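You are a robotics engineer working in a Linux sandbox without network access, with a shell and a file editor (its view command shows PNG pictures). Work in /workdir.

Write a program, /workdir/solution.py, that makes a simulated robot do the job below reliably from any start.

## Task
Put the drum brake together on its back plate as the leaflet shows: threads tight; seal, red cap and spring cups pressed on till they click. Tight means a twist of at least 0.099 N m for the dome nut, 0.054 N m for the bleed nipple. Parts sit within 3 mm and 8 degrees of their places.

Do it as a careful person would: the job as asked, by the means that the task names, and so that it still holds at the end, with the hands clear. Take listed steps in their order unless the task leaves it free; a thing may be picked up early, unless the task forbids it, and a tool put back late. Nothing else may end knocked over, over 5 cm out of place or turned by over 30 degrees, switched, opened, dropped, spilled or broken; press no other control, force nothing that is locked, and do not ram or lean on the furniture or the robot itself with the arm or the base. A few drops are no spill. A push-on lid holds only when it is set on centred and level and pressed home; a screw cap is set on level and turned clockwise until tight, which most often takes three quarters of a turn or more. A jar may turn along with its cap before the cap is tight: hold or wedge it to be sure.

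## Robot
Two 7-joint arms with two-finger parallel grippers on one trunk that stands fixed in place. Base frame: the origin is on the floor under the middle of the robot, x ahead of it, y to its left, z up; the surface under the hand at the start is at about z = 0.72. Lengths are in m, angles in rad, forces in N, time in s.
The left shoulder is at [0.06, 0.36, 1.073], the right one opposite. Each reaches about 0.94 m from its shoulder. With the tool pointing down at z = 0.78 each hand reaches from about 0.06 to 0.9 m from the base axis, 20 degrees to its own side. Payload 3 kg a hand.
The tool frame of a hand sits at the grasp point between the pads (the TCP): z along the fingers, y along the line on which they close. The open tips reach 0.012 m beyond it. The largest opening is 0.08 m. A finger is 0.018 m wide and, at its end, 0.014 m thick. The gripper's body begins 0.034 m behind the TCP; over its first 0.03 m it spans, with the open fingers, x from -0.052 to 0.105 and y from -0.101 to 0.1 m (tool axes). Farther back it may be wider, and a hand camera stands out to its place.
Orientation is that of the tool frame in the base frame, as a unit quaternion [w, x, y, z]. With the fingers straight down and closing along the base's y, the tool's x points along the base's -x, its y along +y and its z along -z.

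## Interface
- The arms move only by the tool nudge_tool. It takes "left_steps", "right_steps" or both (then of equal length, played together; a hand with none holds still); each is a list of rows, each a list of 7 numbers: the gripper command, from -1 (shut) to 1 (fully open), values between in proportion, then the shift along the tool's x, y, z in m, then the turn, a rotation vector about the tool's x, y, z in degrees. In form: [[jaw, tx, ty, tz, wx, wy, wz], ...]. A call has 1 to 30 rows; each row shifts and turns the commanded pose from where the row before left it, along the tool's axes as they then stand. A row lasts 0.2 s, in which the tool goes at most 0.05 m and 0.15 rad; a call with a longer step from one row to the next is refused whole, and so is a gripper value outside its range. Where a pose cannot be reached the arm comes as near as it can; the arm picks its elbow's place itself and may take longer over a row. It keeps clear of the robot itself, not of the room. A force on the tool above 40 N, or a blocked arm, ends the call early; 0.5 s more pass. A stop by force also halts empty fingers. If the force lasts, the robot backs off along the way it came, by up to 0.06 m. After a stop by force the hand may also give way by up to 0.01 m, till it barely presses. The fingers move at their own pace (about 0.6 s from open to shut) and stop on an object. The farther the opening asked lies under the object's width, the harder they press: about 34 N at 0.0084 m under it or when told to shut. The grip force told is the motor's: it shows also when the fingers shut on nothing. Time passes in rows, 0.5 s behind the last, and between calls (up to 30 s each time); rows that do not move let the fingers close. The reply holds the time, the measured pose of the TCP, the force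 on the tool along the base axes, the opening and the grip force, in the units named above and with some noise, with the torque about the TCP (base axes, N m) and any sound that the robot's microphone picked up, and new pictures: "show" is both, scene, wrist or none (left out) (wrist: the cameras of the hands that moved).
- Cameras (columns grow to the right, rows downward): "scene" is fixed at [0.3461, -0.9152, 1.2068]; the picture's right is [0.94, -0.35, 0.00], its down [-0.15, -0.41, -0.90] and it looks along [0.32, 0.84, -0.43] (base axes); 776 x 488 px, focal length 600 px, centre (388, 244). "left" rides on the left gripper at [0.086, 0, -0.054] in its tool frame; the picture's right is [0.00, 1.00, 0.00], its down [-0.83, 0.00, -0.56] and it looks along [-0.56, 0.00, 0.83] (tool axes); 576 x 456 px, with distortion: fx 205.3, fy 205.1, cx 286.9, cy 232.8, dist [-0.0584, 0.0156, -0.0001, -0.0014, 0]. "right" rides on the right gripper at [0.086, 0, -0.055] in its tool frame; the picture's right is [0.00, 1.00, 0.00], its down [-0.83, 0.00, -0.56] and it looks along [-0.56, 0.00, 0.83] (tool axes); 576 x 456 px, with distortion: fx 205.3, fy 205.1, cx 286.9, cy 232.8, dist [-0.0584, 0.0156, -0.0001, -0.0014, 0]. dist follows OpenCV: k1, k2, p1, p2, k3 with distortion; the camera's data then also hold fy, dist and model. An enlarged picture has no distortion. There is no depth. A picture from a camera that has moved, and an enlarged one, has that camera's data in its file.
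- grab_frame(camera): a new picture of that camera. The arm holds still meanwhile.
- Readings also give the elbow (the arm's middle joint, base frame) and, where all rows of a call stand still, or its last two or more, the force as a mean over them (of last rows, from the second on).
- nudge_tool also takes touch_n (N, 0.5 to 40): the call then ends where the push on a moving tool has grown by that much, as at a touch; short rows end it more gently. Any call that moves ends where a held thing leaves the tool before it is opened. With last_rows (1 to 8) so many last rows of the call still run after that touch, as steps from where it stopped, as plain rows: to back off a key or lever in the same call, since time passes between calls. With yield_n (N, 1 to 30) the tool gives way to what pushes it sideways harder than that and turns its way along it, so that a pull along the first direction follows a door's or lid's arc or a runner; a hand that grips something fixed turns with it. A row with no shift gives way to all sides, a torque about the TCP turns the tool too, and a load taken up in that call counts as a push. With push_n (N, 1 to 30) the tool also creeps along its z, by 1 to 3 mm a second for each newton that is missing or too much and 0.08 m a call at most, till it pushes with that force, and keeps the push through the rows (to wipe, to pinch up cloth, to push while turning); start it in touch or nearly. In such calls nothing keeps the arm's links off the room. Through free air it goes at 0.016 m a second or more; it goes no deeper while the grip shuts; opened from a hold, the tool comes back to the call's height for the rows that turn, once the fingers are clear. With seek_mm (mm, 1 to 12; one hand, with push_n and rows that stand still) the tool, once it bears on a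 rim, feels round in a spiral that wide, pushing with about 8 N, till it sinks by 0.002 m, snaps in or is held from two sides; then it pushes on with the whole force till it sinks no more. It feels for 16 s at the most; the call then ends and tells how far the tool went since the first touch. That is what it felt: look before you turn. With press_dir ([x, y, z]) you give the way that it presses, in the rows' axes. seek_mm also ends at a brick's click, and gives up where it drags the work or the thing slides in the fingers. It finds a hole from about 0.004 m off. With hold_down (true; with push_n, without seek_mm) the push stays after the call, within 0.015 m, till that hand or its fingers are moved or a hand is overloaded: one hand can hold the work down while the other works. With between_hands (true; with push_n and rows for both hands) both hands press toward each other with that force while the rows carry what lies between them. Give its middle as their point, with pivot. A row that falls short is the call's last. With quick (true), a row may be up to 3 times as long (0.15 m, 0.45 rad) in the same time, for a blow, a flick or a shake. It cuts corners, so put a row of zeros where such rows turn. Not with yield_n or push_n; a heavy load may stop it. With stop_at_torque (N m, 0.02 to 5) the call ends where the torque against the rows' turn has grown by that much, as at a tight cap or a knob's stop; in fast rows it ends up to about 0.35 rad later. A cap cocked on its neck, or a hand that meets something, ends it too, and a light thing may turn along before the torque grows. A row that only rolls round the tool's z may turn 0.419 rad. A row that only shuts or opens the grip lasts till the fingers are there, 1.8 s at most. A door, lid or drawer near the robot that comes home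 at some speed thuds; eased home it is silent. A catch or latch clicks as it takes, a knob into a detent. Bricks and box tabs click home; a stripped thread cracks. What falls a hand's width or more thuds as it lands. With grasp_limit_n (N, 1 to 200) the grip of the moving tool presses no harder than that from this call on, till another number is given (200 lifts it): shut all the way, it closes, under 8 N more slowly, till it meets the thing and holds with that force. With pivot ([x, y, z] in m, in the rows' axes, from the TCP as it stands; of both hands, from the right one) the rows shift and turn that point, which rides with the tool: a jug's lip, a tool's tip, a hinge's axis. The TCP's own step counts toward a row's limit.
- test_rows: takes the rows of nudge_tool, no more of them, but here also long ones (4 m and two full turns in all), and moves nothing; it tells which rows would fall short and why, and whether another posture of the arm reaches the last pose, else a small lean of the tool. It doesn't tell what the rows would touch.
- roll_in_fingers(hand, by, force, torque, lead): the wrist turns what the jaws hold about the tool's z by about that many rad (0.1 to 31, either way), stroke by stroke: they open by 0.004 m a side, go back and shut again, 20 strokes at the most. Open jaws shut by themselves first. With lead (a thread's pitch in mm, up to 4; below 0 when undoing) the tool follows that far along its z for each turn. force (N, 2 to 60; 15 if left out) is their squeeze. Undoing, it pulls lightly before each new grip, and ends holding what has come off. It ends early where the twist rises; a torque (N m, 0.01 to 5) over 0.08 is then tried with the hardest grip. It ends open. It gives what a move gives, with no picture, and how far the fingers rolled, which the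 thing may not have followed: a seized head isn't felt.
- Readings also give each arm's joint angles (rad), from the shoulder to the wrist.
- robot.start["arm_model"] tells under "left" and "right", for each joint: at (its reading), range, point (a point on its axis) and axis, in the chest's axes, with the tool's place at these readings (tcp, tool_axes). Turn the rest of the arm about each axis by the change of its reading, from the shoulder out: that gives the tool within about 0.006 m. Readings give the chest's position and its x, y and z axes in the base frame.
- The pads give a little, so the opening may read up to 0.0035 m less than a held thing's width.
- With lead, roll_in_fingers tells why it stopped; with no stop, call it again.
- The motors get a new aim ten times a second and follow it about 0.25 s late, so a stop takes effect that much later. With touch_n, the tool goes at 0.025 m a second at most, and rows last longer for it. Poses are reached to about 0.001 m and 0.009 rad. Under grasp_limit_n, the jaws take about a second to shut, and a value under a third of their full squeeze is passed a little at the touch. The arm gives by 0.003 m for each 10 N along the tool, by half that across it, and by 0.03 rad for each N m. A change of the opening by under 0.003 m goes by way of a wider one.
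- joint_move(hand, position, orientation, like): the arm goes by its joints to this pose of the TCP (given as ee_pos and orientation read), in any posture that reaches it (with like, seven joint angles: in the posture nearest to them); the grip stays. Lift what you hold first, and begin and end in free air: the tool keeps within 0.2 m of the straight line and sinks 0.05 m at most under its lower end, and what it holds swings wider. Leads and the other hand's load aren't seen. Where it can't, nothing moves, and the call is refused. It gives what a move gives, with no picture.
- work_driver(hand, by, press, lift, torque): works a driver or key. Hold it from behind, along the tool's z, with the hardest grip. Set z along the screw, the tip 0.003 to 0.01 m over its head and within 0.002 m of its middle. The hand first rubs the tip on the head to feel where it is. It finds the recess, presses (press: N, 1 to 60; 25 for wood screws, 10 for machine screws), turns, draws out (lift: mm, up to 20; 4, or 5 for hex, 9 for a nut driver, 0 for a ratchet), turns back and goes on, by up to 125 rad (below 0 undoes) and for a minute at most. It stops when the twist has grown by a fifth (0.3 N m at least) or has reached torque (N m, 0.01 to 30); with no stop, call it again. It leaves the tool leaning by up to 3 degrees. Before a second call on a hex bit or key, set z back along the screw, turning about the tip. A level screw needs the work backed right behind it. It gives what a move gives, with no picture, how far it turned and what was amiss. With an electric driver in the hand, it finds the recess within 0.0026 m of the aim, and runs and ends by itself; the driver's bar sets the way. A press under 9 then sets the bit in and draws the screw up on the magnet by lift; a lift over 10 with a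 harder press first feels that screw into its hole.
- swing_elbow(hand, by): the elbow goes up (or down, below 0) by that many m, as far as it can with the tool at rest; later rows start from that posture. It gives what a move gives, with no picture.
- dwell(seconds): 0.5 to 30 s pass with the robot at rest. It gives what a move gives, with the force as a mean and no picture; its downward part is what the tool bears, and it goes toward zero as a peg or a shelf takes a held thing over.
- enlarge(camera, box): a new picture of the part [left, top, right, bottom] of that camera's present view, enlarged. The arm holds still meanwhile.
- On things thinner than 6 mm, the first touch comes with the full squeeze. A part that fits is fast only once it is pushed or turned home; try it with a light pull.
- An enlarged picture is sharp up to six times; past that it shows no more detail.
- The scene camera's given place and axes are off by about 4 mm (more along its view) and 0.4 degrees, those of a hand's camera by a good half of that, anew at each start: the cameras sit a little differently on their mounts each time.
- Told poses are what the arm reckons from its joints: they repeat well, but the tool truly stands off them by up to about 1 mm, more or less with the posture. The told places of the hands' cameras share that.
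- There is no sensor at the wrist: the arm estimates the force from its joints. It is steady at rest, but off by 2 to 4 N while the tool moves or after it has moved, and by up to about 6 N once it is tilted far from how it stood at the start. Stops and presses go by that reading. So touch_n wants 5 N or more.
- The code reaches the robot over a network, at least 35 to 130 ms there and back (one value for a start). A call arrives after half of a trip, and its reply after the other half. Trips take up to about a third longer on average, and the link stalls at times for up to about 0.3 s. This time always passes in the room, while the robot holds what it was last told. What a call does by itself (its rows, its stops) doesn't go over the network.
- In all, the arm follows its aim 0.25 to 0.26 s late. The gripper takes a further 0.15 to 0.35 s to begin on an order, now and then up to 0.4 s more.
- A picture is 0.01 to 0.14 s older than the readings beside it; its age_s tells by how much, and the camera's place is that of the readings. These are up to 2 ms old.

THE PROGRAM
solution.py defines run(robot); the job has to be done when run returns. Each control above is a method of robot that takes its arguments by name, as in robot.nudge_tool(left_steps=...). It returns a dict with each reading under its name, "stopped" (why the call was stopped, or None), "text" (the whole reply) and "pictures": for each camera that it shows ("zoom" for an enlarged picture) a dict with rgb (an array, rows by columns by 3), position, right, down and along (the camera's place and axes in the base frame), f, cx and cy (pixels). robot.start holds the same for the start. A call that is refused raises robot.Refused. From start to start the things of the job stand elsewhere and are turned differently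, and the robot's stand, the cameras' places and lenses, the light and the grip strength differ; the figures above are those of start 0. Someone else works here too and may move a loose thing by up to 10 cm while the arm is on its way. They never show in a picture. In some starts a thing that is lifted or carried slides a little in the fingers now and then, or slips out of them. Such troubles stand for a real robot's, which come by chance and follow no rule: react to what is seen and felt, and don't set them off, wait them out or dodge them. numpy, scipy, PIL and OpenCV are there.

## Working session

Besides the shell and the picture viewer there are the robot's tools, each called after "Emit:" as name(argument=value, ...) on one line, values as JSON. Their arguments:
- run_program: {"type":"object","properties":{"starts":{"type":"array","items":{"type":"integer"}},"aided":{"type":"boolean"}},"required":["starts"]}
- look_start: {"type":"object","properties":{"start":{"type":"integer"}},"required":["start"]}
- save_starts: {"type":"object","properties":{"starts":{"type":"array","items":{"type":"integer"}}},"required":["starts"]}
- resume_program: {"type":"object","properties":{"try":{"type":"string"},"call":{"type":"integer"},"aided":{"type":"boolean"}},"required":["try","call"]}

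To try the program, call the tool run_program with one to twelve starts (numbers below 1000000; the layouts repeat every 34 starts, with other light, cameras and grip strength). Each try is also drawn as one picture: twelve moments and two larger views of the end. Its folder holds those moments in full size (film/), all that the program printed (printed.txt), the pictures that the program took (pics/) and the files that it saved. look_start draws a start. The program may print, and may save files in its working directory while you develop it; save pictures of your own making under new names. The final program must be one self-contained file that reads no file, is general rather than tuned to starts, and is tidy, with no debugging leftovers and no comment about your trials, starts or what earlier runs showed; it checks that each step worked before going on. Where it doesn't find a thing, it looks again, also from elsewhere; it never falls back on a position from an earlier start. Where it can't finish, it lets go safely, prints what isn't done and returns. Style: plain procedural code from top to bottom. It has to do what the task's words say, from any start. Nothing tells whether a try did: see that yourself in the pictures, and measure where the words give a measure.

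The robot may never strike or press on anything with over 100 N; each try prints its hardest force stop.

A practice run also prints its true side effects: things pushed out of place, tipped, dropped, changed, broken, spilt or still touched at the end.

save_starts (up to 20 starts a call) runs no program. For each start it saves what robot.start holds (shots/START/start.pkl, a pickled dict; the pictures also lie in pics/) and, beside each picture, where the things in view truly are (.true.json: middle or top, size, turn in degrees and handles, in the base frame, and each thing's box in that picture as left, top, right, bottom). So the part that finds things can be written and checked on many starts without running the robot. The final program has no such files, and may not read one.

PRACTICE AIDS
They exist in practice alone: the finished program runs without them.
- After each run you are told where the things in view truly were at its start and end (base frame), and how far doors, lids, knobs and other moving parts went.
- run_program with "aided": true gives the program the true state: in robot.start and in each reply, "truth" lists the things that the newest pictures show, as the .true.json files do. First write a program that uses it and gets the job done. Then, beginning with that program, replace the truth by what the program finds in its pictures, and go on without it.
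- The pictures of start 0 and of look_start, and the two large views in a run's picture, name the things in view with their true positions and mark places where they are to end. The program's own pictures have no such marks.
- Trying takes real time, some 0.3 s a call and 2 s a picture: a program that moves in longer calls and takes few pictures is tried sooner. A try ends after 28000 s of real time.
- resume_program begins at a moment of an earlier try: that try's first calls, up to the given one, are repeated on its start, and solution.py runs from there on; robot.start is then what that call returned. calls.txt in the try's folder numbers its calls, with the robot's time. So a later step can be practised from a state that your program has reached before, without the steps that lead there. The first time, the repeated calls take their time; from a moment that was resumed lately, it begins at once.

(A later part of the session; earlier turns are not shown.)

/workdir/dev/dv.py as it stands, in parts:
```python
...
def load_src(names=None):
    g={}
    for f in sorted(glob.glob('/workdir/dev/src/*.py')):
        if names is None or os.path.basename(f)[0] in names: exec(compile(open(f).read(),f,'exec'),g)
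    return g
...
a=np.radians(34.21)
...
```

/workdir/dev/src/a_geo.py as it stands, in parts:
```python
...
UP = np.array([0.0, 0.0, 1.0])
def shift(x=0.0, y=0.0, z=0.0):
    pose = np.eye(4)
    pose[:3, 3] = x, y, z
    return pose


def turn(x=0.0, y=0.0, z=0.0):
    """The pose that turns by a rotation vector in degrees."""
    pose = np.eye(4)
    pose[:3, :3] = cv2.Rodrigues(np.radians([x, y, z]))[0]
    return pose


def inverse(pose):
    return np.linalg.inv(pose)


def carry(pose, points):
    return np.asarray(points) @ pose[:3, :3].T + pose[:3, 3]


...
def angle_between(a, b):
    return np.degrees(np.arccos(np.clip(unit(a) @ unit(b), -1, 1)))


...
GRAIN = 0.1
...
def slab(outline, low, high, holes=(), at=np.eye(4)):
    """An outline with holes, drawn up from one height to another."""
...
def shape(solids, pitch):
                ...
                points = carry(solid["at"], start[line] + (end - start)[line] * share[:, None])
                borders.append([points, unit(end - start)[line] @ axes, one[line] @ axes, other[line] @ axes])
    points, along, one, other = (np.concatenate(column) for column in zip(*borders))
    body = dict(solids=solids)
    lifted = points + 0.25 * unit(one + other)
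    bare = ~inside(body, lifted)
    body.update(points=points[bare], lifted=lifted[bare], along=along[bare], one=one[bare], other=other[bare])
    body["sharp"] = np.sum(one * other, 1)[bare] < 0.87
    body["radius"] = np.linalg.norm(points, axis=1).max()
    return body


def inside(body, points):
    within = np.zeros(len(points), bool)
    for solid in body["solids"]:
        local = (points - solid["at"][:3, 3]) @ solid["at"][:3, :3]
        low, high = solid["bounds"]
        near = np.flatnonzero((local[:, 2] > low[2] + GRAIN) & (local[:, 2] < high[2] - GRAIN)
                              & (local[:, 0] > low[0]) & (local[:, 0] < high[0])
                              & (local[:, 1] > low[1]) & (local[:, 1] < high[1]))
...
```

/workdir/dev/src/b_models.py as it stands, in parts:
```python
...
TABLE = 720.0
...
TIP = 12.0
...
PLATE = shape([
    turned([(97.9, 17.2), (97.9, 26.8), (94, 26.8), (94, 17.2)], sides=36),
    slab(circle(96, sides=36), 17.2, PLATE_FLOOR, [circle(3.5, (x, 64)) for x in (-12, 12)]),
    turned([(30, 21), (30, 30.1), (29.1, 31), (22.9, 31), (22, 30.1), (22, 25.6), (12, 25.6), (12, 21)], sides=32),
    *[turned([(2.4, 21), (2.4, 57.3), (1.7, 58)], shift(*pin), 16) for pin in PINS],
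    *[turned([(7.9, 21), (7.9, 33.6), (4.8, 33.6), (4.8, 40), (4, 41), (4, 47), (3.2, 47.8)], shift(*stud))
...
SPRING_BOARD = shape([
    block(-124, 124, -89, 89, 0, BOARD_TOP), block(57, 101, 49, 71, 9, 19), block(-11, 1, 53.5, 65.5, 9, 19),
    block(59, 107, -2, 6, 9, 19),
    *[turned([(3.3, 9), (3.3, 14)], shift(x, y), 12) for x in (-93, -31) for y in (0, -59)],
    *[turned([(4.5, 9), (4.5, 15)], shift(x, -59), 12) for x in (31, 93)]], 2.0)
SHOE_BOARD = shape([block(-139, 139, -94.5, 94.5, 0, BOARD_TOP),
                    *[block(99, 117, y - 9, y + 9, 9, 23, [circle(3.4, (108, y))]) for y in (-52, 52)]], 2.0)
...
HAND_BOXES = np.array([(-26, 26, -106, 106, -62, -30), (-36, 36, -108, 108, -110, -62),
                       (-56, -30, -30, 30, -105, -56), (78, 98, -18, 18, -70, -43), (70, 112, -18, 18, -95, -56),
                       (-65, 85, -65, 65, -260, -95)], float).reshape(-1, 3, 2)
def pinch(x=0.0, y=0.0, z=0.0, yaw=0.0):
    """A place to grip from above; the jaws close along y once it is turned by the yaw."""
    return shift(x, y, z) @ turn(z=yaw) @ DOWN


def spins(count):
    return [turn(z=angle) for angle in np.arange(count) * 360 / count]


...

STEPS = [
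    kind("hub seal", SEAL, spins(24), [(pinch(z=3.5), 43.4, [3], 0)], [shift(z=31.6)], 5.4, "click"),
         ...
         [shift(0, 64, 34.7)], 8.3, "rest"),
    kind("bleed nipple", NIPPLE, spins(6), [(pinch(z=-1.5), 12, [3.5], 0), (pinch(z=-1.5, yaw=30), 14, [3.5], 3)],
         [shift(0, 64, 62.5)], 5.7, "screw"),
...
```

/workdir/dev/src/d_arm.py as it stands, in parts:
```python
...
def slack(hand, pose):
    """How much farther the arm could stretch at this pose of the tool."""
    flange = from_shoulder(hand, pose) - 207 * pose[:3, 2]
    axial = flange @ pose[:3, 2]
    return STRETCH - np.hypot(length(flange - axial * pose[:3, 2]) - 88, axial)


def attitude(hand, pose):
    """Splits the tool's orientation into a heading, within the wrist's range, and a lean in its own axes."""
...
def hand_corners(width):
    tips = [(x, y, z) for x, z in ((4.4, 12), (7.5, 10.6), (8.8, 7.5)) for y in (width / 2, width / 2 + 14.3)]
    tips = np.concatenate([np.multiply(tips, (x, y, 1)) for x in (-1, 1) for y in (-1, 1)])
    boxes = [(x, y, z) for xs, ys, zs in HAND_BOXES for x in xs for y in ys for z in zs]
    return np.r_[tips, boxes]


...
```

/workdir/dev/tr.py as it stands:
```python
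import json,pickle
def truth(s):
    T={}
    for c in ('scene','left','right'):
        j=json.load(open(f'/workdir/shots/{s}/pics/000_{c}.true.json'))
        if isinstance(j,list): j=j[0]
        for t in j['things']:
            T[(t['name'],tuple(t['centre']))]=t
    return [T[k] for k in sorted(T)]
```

View /workdir/dev/m.png

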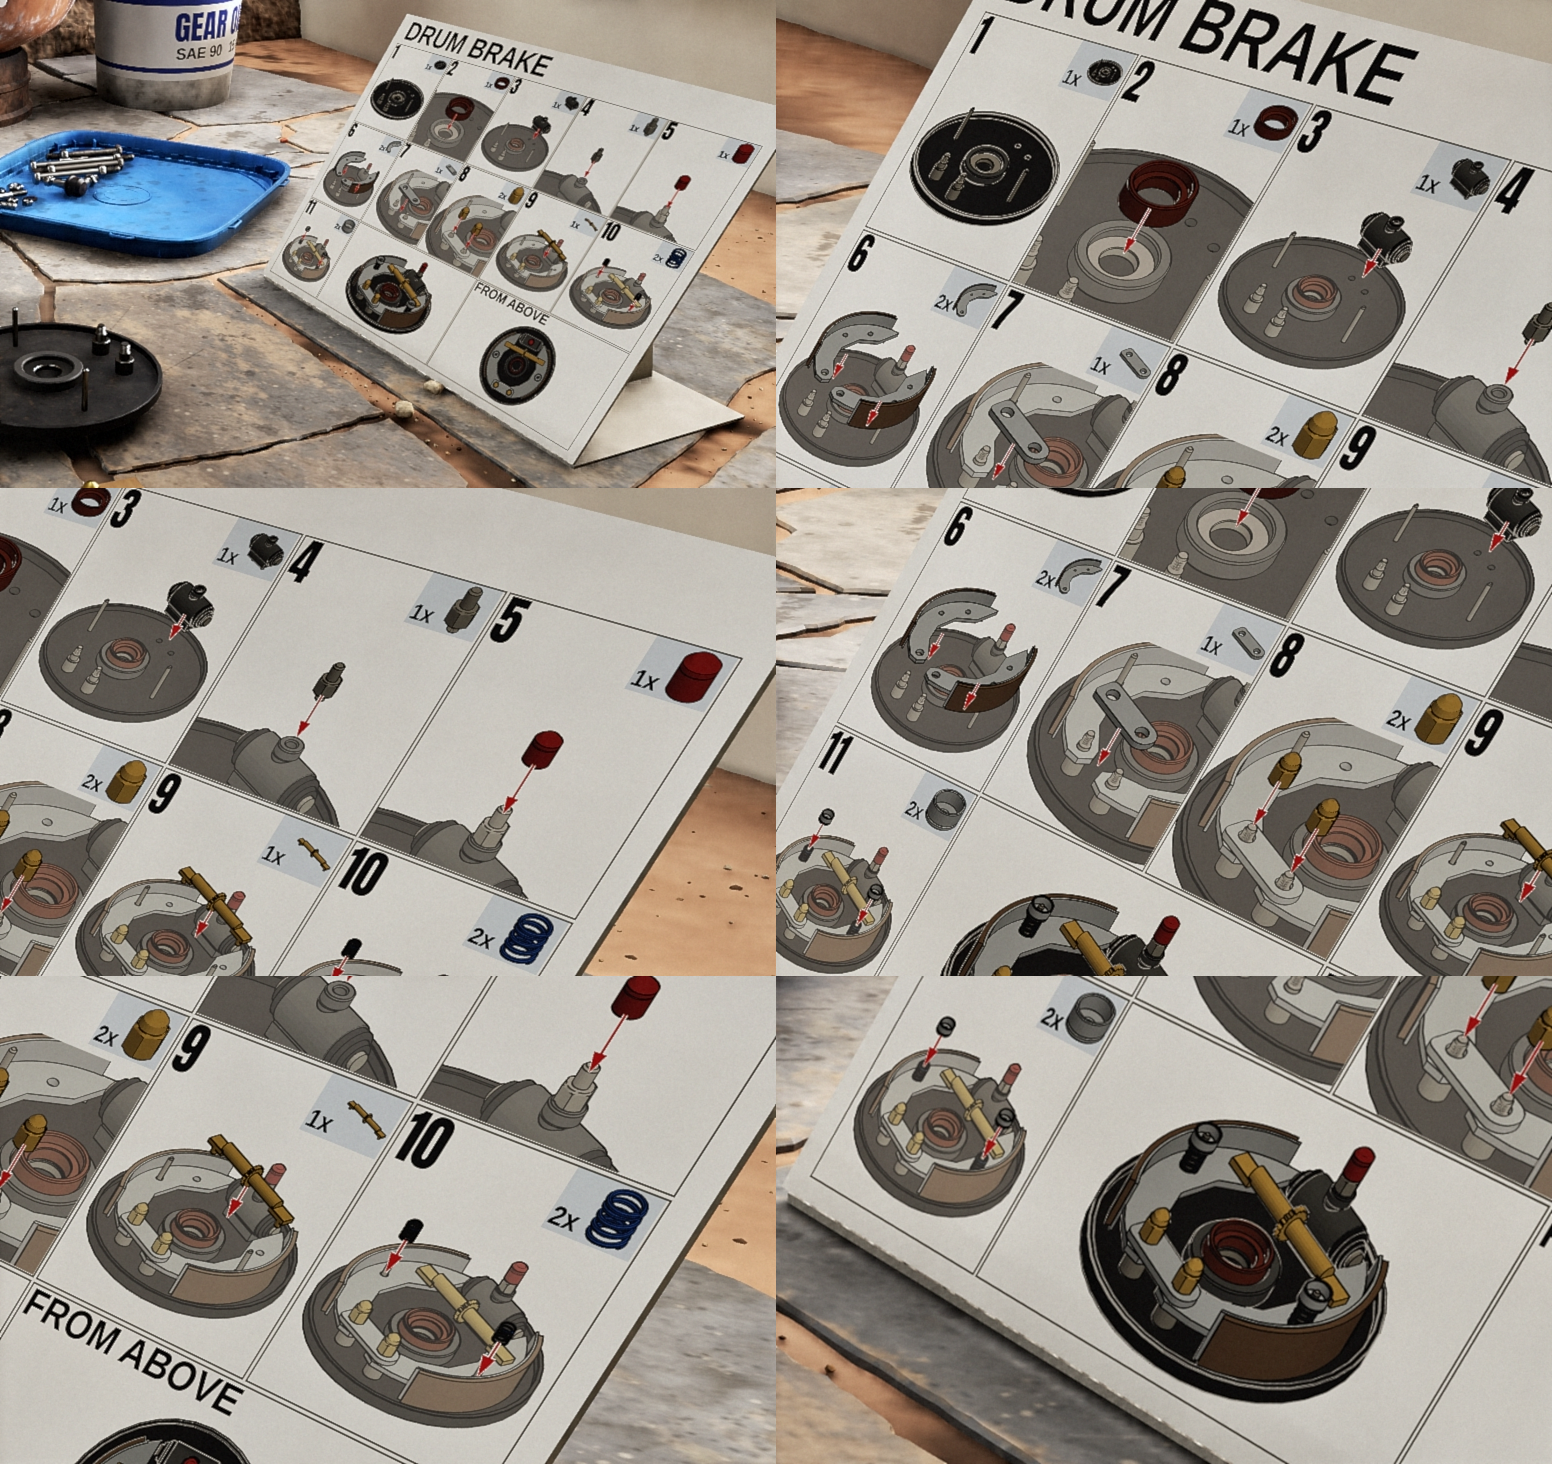

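```bash
cd /workdir/dev; python3 - <<'E'
import re
p='src/a_geo.py'; s=open(p).read()
s=s.replace('''    body["radius"] = np.linalg.norm(points, axis=1).max()
    return body
''','''    body["radius"] = np.linalg.norm(points, axis=1).max()
    skin = np.concatenate([body["points"], *(faces(solid) for solid in solids if not solid["round"])])
    body["cloud"] = skin[np.unique(np.round(skin / max(1.5, 2 * pitch)), axis=0, return_index=True)[1]]
    return body


def faces(solid):
    """Points on the two flat faces of a slab."""
    flat = np.argwhere(solid["raster"][::20, ::20])[:, ::-1] * 20 * GRAIN + solid["corner"]
    return np.concatenate([carry(solid["at"], np.c_[flat, np.full(len(flat), z)]) for _, _, z in solid["bounds"]])
''')
open(p,'w').write(s)
p='src/b_models.py'; s=open(p).read()
s=s.replace('''STEPS = [''','''BACK_PLATE = kind("back plate", PLATE, spins(1), [(pinch(z=26, yaw=yaw), 60, [3], 0) for yaw in range(0, 360, 15)],
                  [], 0, None)

STEPS = [''')
open(p,'w').write(s)
E
cat > src/e_plan.py <<'E'

# ---------------------------------------------------------------- choosing grips


def loose(job, kind):
    return [thing for thing in job.things if thing.kind is kind and thing.seat is None]


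def others(job, but=None):
    return [thing for thing in job.things if thing is not but and not (job.held and job.held.thing is thing)]


def clouds(job, but=None):
    return [carry(thing.pose, thing.body["cloud"]) for thing in others(job, but)]


def obstacles(job, point, but):
    """Points on everything that a hand at this point could touch."""
    points = np.concatenate([np.empty((0, 3)), *clouds(job, but)])
    away = np.linalg.norm(points[:, :2] - point[:2], axis=1)
    return points[(away < 220) & (points[:, 2] > max(TABLE + 2, point[2] - 60))]


def gap(values, low, high):
    return np.maximum(np.maximum(low - values, values - high), 0)


def room(pose, points, shut, wide):
    """How near the hand comes to the points and the table while its jaws move between two openings."""
    corners = carry(pose, hand_corners(wide))[:, 2]
    local = carry(inverse(pose), points[points[:, 2] > corners.min() - 6])
    local[:, 1] = abs(local[:, 1])
    tips = local[(abs(local[:, 0]) < 16) & (local[:, 2] > -36)]
    x, y, z = tips.T
    pads = np.hypot(gap(np.hypot(gap(x, -4.4, 4.4), gap(z, -1.1, 7.6)), 0, 4.4), gap(y, shut / 2, wide / 2 + 14.3))
    nearest = min(pads.min(initial=6), corners.min() - TABLE)
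    shanks = np.array([((-9.5, 9.5), (shut / 2 + inner, wide / 2 + outer), span)
                       for inner, outer, span in ((7.6, 20.5, (-14, -5.5)), (12.5, 27, (-30, -14)))])
    for near, boxes in (tips, shanks), (local[local[:, 2] < -24], HAND_BOXES):
        gaps = gap(near[:, None], boxes[:, :, 0], boxes[:, :, 1])
        nearest = min(nearest, np.sqrt(np.sum(gaps ** 2, 2).min(initial=36)))
    return nearest


def strain(hand, pose, spare):
    """How awkward a pose is for the arm; infinite where it is out of reach."""
    reserve = slack(hand, pose) - spare
    if reserve < 0 or pose[2, 2] > -0.46:
        return np.inf
    _, lean, twist = attitude(hand, pose)
    if abs(twist) > 148 or abs(lean[0]) > 32:
        return np.inf
    return abs(lean[1]) / 10 + abs(lean[0]) / 4 + (twist / 100) ** 2 + max(0, 50 - reserve) / 25


def cramped(clearance):
    return max(0, 4 - clearance) * 0.6 if clearance > 1 else np.inf


def holds(job, thing, hands):
    """Yields ways to take hold of the thing where it is, roughly the best first."""
    kind, points = thing.kind, obstacles(job, thing.pose[:3, 3], thing)
    own = carry(thing.pose, thing.body["cloud"])
    options = []
    for place, width, bites, cost in kind.grips:
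        for twin in kind.twins:
            spot = thing.pose @ twin @ place
            if abs(spot[2, 1]) > 0.54:
                continue
            for lean in range(-60, 61, 10):
                for rank, bite in enumerate(bites):
                    pose = spot @ turn(y=lean) @ shift(z=bite - TIP)
                    options += [(cost + rank + strain(hand, pose, 8) + job.shunned(hand, pose), hand, pose, twin, width)
                                for hand in hands]
    for cost, hand, pose, twin, width in sorted(options, key=lambda option: option[0]):
        if cost == np.inf:
            return
        for rise, play in (0, 12), (1.5, 12), (0, 7), (1.5, 7), (3, 12), (3, 7):
            lifted, wide = shift(z=rise) @ pose, min(width + play, 80)
            clearance = room(lifted, points, width, wide)
            if clearance > 1 and room(lifted, own, wide, wide) > 0.3:
                yield SimpleNamespace(hand=hand, thing=thing, pose=lifted, twin=twin, width=width, wide=wide, least=cost,
                                      place=inverse(lifted) @ thing.pose @ twin,
                                      cost=cost + cramped(clearance) + rise / 2 + (12 - play) / 5)
                break


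def landing(job, hold, goals, spare):
    """The best of these poses for the held thing, with its cost."""
    options = [(strain(hold.hand, goal @ inverse(hold.place), spare), goal) for goal in goals]
    best, points = (np.inf, None), None
    for cost, goal in sorted(options, key=lambda option: option[0]):
        if cost >= best[0]:
            break
        points = obstacles(job, goal[:3, 3], hold.thing) if points is None else points
        pose = goal @ inverse(hold.place)
        cost += cramped(room(pose, points, hold.width, hold.width + 6)) + job.shunned(hold.hand, pose)
        best = min(best, (cost, goal), key=lambda option: option[0])
    return best


def best_hold(job, thing, goals, spare, hands=HANDS):
    """The hold that takes the thing to one of the goals most easily, or None."""
    best, known = None, {}
    for hold in holds(job, thing, hands):
        if best and hold.least >= best.total - best.landing + min(known.values()):
            break
        key = hold.hand, hold.width, *np.round(hold.place[:3].ravel(), 1)
        if key not in known:
            known[key] = landing(job, hold, goals, spare)[0]
        hold.landing, hold.total = known[key], hold.cost + known[key]
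        if hold.total < (best.total if best else np.inf):
            best = hold
    return best
E
cat > t12.py <<'E'
from dv import *
import tr, md
g=load_src('abcde'); globals().update({k:v for k,v in g.items() if not k.startswith('__')})
KIND={'brake back plate':BACK_PLATE,**{k.name:k for k in STEPS}}
def thing_of(t):
    c=np.array(t['centre'])*1e3; n=t['name']
    if n in('spring board','shoe board'): return SimpleNamespace(kind=None,body=SPRING_BOARD if n[1]=='p' else SHOE_BOARD,pose=shift(c[0],c[1],720)@turn(z=t['yaw']),seat=None)
    if n not in KIND: return None
    k=KIND[n]
    if k is BACK_PLATE: c[2]=720
    return SimpleNamespace(kind=k,body=k.body,pose=shift(*c)@turn(z=t['yaw'])@turn(x=t['tilt']),seat=None)
if __name__=='__main__':
  print({k.name:len(k.body['cloud']) for k in [BACK_PLATE]+STEPS},len(SPRING_BOARD['cloud']))
  for s in map(int,sys.argv[1:]):
    job=SimpleNamespace(things=[x for x in map(thing_of,tr.truth(s)) if x],held=None,shunned=lambda h,p:0)
    plate=loose(job,BACK_PLATE)[0]; print('start',s,plate.pose[:2,3])
    if plate.pose[0,3]>650: plate.pose[:2,3]=650,10
    for k in STEPS:
        for th,seat in zip(loose(job,k),k.seats):
            if k.name=='brake shoe': seat=k.seats[0 if th.pose[2,2]>0 else 1]
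            t0=time.time(); goals=[plate.pose@seat@tw for tw in k.twins]
            h=best_hold(job,th,goals,25)
            if h:
                c,goal=landing(job,h,goals,25); a=attitude(h.hand,h.pose); b=attitude(h.hand,goal@inverse(h.place))
                print(f'  {k.name:15s}{th.pose[:3,3].round()} {h.hand:5s} w{h.width:.0f}/{h.wide:.0f} cost {h.cost:.1f}+{c:.1f} pick tw{a[2]:.0f} lean{a[1][:2].round()} put tw{b[2]:.0f} lean{b[1][:2].round()} {time.time()-t0:.1f}s')
            else: print(f'  {k.name:15s}{th.pose[:3,3].round()} NONE tilt {angle_between(th.pose[:3,2],UP):.0f} {time.time()-t0:.1f}s')
            th.pose=plate.pose@seat; th.seat=seat
E
python3 t12.py 0 18
```

```text
{'back plate': 17456, 'hub seal': 1173, 'wheel cylinder': 2320, 'bleed nipple': 359, 'dust cap': 298, 'brake shoe': 2492, 'anchor link': 881, 'dome nut': 333, 'adjuster strut': 1969, 'steady spring': 533, 'spring cup': 462} 5916
start 0 [681. -92.]
  hub seal       [444. -11. 726.] right w43/55 cost 0.0+1.7 pick tw4 lean[-0. -0.] put tw3 lean[ 0. -0.] 0.4s
  wheel cylinder [ 467. -205.  742.] right w26/38 cost 0.3+0.1 pick tw-51 lean[-0. -0.] put tw15 lean[-0. -0.] 0.0s
  bleed nipple   [ 448. -385.  731.] NONE tilt 0 1.0s
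  dust cap       [ 809. -448.  727.] right w13/25 cost 2.0+0.6 pick tw5 lean[-0. -0.] put tw0 lean[-0. -0.] 0.3s
  brake shoe     [566. 219. 744.] left  w6/18 cost 0.4+1.4 pick tw45 lean[-0. -0.] put tw-120 lean[-0. -0.] 0.1s
  brake shoe     [576. 311. 744.] left  w6/18 cost 0.5+1.7 pick tw55 lean[ 0. -0.] put tw-81 lean[ 0. -0.] 0.1s
  anchor link    [ 594. -449.  741.] right w22/34 cost 1.6+1.4 pick tw-128 lean[-0. -0.] put tw20 lean[ 0. -0.] 0.1s
  dome nut       [ 483. -148.  728.] right w14/26 cost 1.7+1.4 pick tw-11 lean[-0. -0.] put tw22 lean[ 0. -0.] 0.5s
  dome nut       [ 645. -263.  737.] right w14/26 cost 1.7+2.1 pick tw14 lean[-0. -0.] put tw19 lean[ 0. -0.] 0.3s
  adjuster strut [531.  40. 729.] NONE tilt 50 0.8s
  steady spring  [483. -62. 727.] right w13/25 cost 0.0+1.8 pick tw-11 lean[-0. -0.] put tw23 lean[-0. -0.] 1.4s
  steady spring  [ 655. -332.  736.] right w13/25 cost 0.0+1.9 pick tw1 lean[-0. -0.] put tw13 lean[-0. -0.] 0.3s
  spring cup     [ 534. -457.  739.] right w18/30 cost 0.0+0.5 pick tw-5 lean[-0. -0.] put tw23 lean[-0. -0.] 0.1s
  spring cup     [ 536. -395.  739.] right w18/30 cost 0.0+0.5 pick tw2 lean[-0. -0.] put tw13 lean[-0. -0.] 0.1s
start 18 [545.  33.]
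  hub seal       [ 715. -249.  735.] right w43/55 cost 0.0+1.7 pick tw-5 lean[-0. -0.] put tw-0 lean[ 0. -0.] 0.2s
  wheel cylinder [ 517. -316.  742.] right w26/38 cost 0.0+0.5 pick tw2 lean[-0. -0.] put tw-66 lean[-0. -0.] 0.0s
  bleed nipple   [ 621. -174.  740.] NONE tilt 0 1.9s
  dust cap       [747.   2. 727.] left  w13/25 cost 2.8+0.6 pick tw-0 lean[-0. -0.] put tw-6 lean[-0. -0.] 1.7s
  brake shoe     [655. 272. 745.] NONE tilt 1 0.4s
  brake shoe     [655. 418. 744.] left  w6/18 cost 1.9+0.1 pick tw-130 lean[-0.  0.] put tw35 lean[-0. -0.] 0.1s
  anchor link    [ 655. -333.  741.] right w22/34 cost 0.2+1.8 pick tw42 lean[-0. -0.] put tw126 lean[-0. -0.] 0.0s
  dome nut       [ 616. -111.  727.] NONE tilt 90 0.8s
  dome nut       [ 795. -226.  728.] right w14/26 cost 2.1+0.6 pick tw-15 lean[-0. -0.] put tw6 lean[ 0. -0.] 0.1s
  adjuster strut [755. 106. 731.] left  w4/16 cost 0.2+0.0 pick tw-42 lean[-0. -0.] put tw11 lean[ 0. -0.] 0.0s
  steady spring  [ 556. -123.  726.] NONE tilt 90 4.2s
  steady spring  [834.  42. 727.] left  w13/25 cost 4.6+4.4 pick tw31 lean[ -0. -20.] put tw98 lean[  0. -20.] 0.7s
  spring cup     [ 595. -343.  739.] right w18/30 cost 0.0+0.8 pick tw-2 lean[-0. -0.] put tw-62 lean[ 0. -0.] 0.1s
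  spring cup     [ 595. -281.  739.] right w18/30 cost 0.0+0.7 pick tw7 lean[-0. -0.] put tw-59 lean[ 0. -0.] 0.1s
```

```bash
cd /workdir/dev; sed -i 's/\[(pinch(z=-1.5), 12, \[3.5\], 0), (pinch(z=-1.5, yaw=30), 14, \[3.5\], 3)\]/[(pinch(z=-1.5), 12, [2.8], 0), (pinch(z=-1.5, yaw=30), 14, [2.8], 3)]/' src/b_models.py
cat > t13.py <<'E'
from t12 import *
s=int(sys.argv[1]); name=sys.argv[2]; idx=int(sys.argv[3])
job=SimpleNamespace(things=[x for x in map(thing_of,tr.truth(s)) if x],held=None,shunned=lambda h,p:0)
plate=loose(job,BACK_PLATE)[0]
if plate.pose[0,3]>650: plate.pose[:2,3]=650,10
for k in STEPS:
    for i,(th,seat) in enumerate(zip(loose(job,k),k.seats)):
        if k.name=='brake shoe': seat=k.seats[0 if th.pose[2,2]>0 else 1]
        if name in k.name and i==idx:
            goals=[plate.pose@seat@tw for tw in k.twins]; n=0
            for h in holds(job,th,HANDS):
                a=attitude(h.hand,h.pose); out=[]
                for goal in goals[:2]:
                    p=goal@inverse(h.place); b=attitude(h.hand,p)
                    out.append(f'tw{b[2]:.0f} lean{b[1][:2].round()} sl{slack(h.hand,p):.0f} room{room(p,obstacles(job,goal[:3,3],th),h.width,h.width+6):.1f}')
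                print(h.hand,f'{h.cost:.1f} tw{a[2]:.0f} lean{a[1][:2].round()}',out); n+=1
                if n>14: break
            sys.exit()
        th.pose=plate.pose@seat; th.seat=seat
E
python3 t13.py 0 strut 0; echo; python3 t13.py 18 shoe 0
```

```text
left 1.4 tw8 lean[ 0. -0.] ['tw-98 lean[  0. -50.] sl-26 room0.0', 'tw83 lean[  0. -50.] sl223 room0.0']
right 1.4 tw24 lean[-0. -0.] ['tw106 lean[-0. 50.] sl223 room0.0', 'tw-73 lean[-0. 50.] sl-48 room0.0']
left 1.4 tw8 lean[  0. -10.] ['tw-98 lean[  0. -60.] sl-59 room-17.6', 'tw83 lean[  0. -60.] sl224 room-17.6']
left 4.0 tw8 lean[ 0. 10.] ['tw-98 lean[  0. -40.] sl7 room0.0', 'tw83 lean[  0. -40.] sl218 room0.0']
right 1.5 tw23 lean[-0. 10.] ['tw106 lean[-0. 60.] sl224 room0.0', 'tw-73 lean[-0. 60.] sl-83 room0.0']
right 4.1 tw24 lean[ -0. -10.] ['tw106 lean[-0. 40.] sl219 room0.0', 'tw-73 lean[-0. 40.] sl-12 room6.0']

left 0.3 tw-10 lean[-0. -1.] ['tw174 lean[ 0. -0.] sl152 room4.1']
left 0.8 tw-22 lean[-0. -1.] ['tw165 lean[-0. -0.] sl144 room6.0']
left 1.1 tw-10 lean[-0.  9.] ['tw174 lean[ 0. 10.] sl172 room1.7']
left 1.2 tw20 lean[ 0. -1.] ['tw-160 lean[-0. -0.] sl183 room4.2']
left 1.3 tw-10 lean[ -0. -11.] ['tw174 lean[  0. -10.] sl129 room4.7']
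left 1.6 tw-21 lean[-0.  9.] ['tw165 lean[-0. 10.] sl160 room6.0']
left 1.8 tw-22 lean[ -0. -11.] ['tw165 lean[  0. -10.] sl126 room6.0']
left 2.0 tw20 lean[0. 9.] ['tw-160 lean[ 0. 10.] sl211 room5.0']
left 2.9 tw-10 lean[-0. 19.] ['tw174 lean[-0. 20.] sl188 room0.0']
left 2.2 tw20 lean[  0. -11.] ['tw-160 lean[  0. -10.] sl151 room1.9']
left 3.1 tw-10 lean[ -0. -21.] ['tw174 lean[  0. -20.] sl104 room4.7']
left 3.4 tw-21 lean[-0. 19.] ['tw165 lean[-0. 20.] sl172 room6.0']
left 3.6 tw-22 lean[ -0. -21.] ['tw165 lean[  0. -20.] sl105 room6.0']
left 3.7 tw20 lean[ 0. 19.] ['tw-160 lean[ 0. 20.] sl234 room5.1']
left 3.9 tw-10 lean[-0. 29.] ['tw174 lean[ 0. 30.] sl199 room0.0']
```

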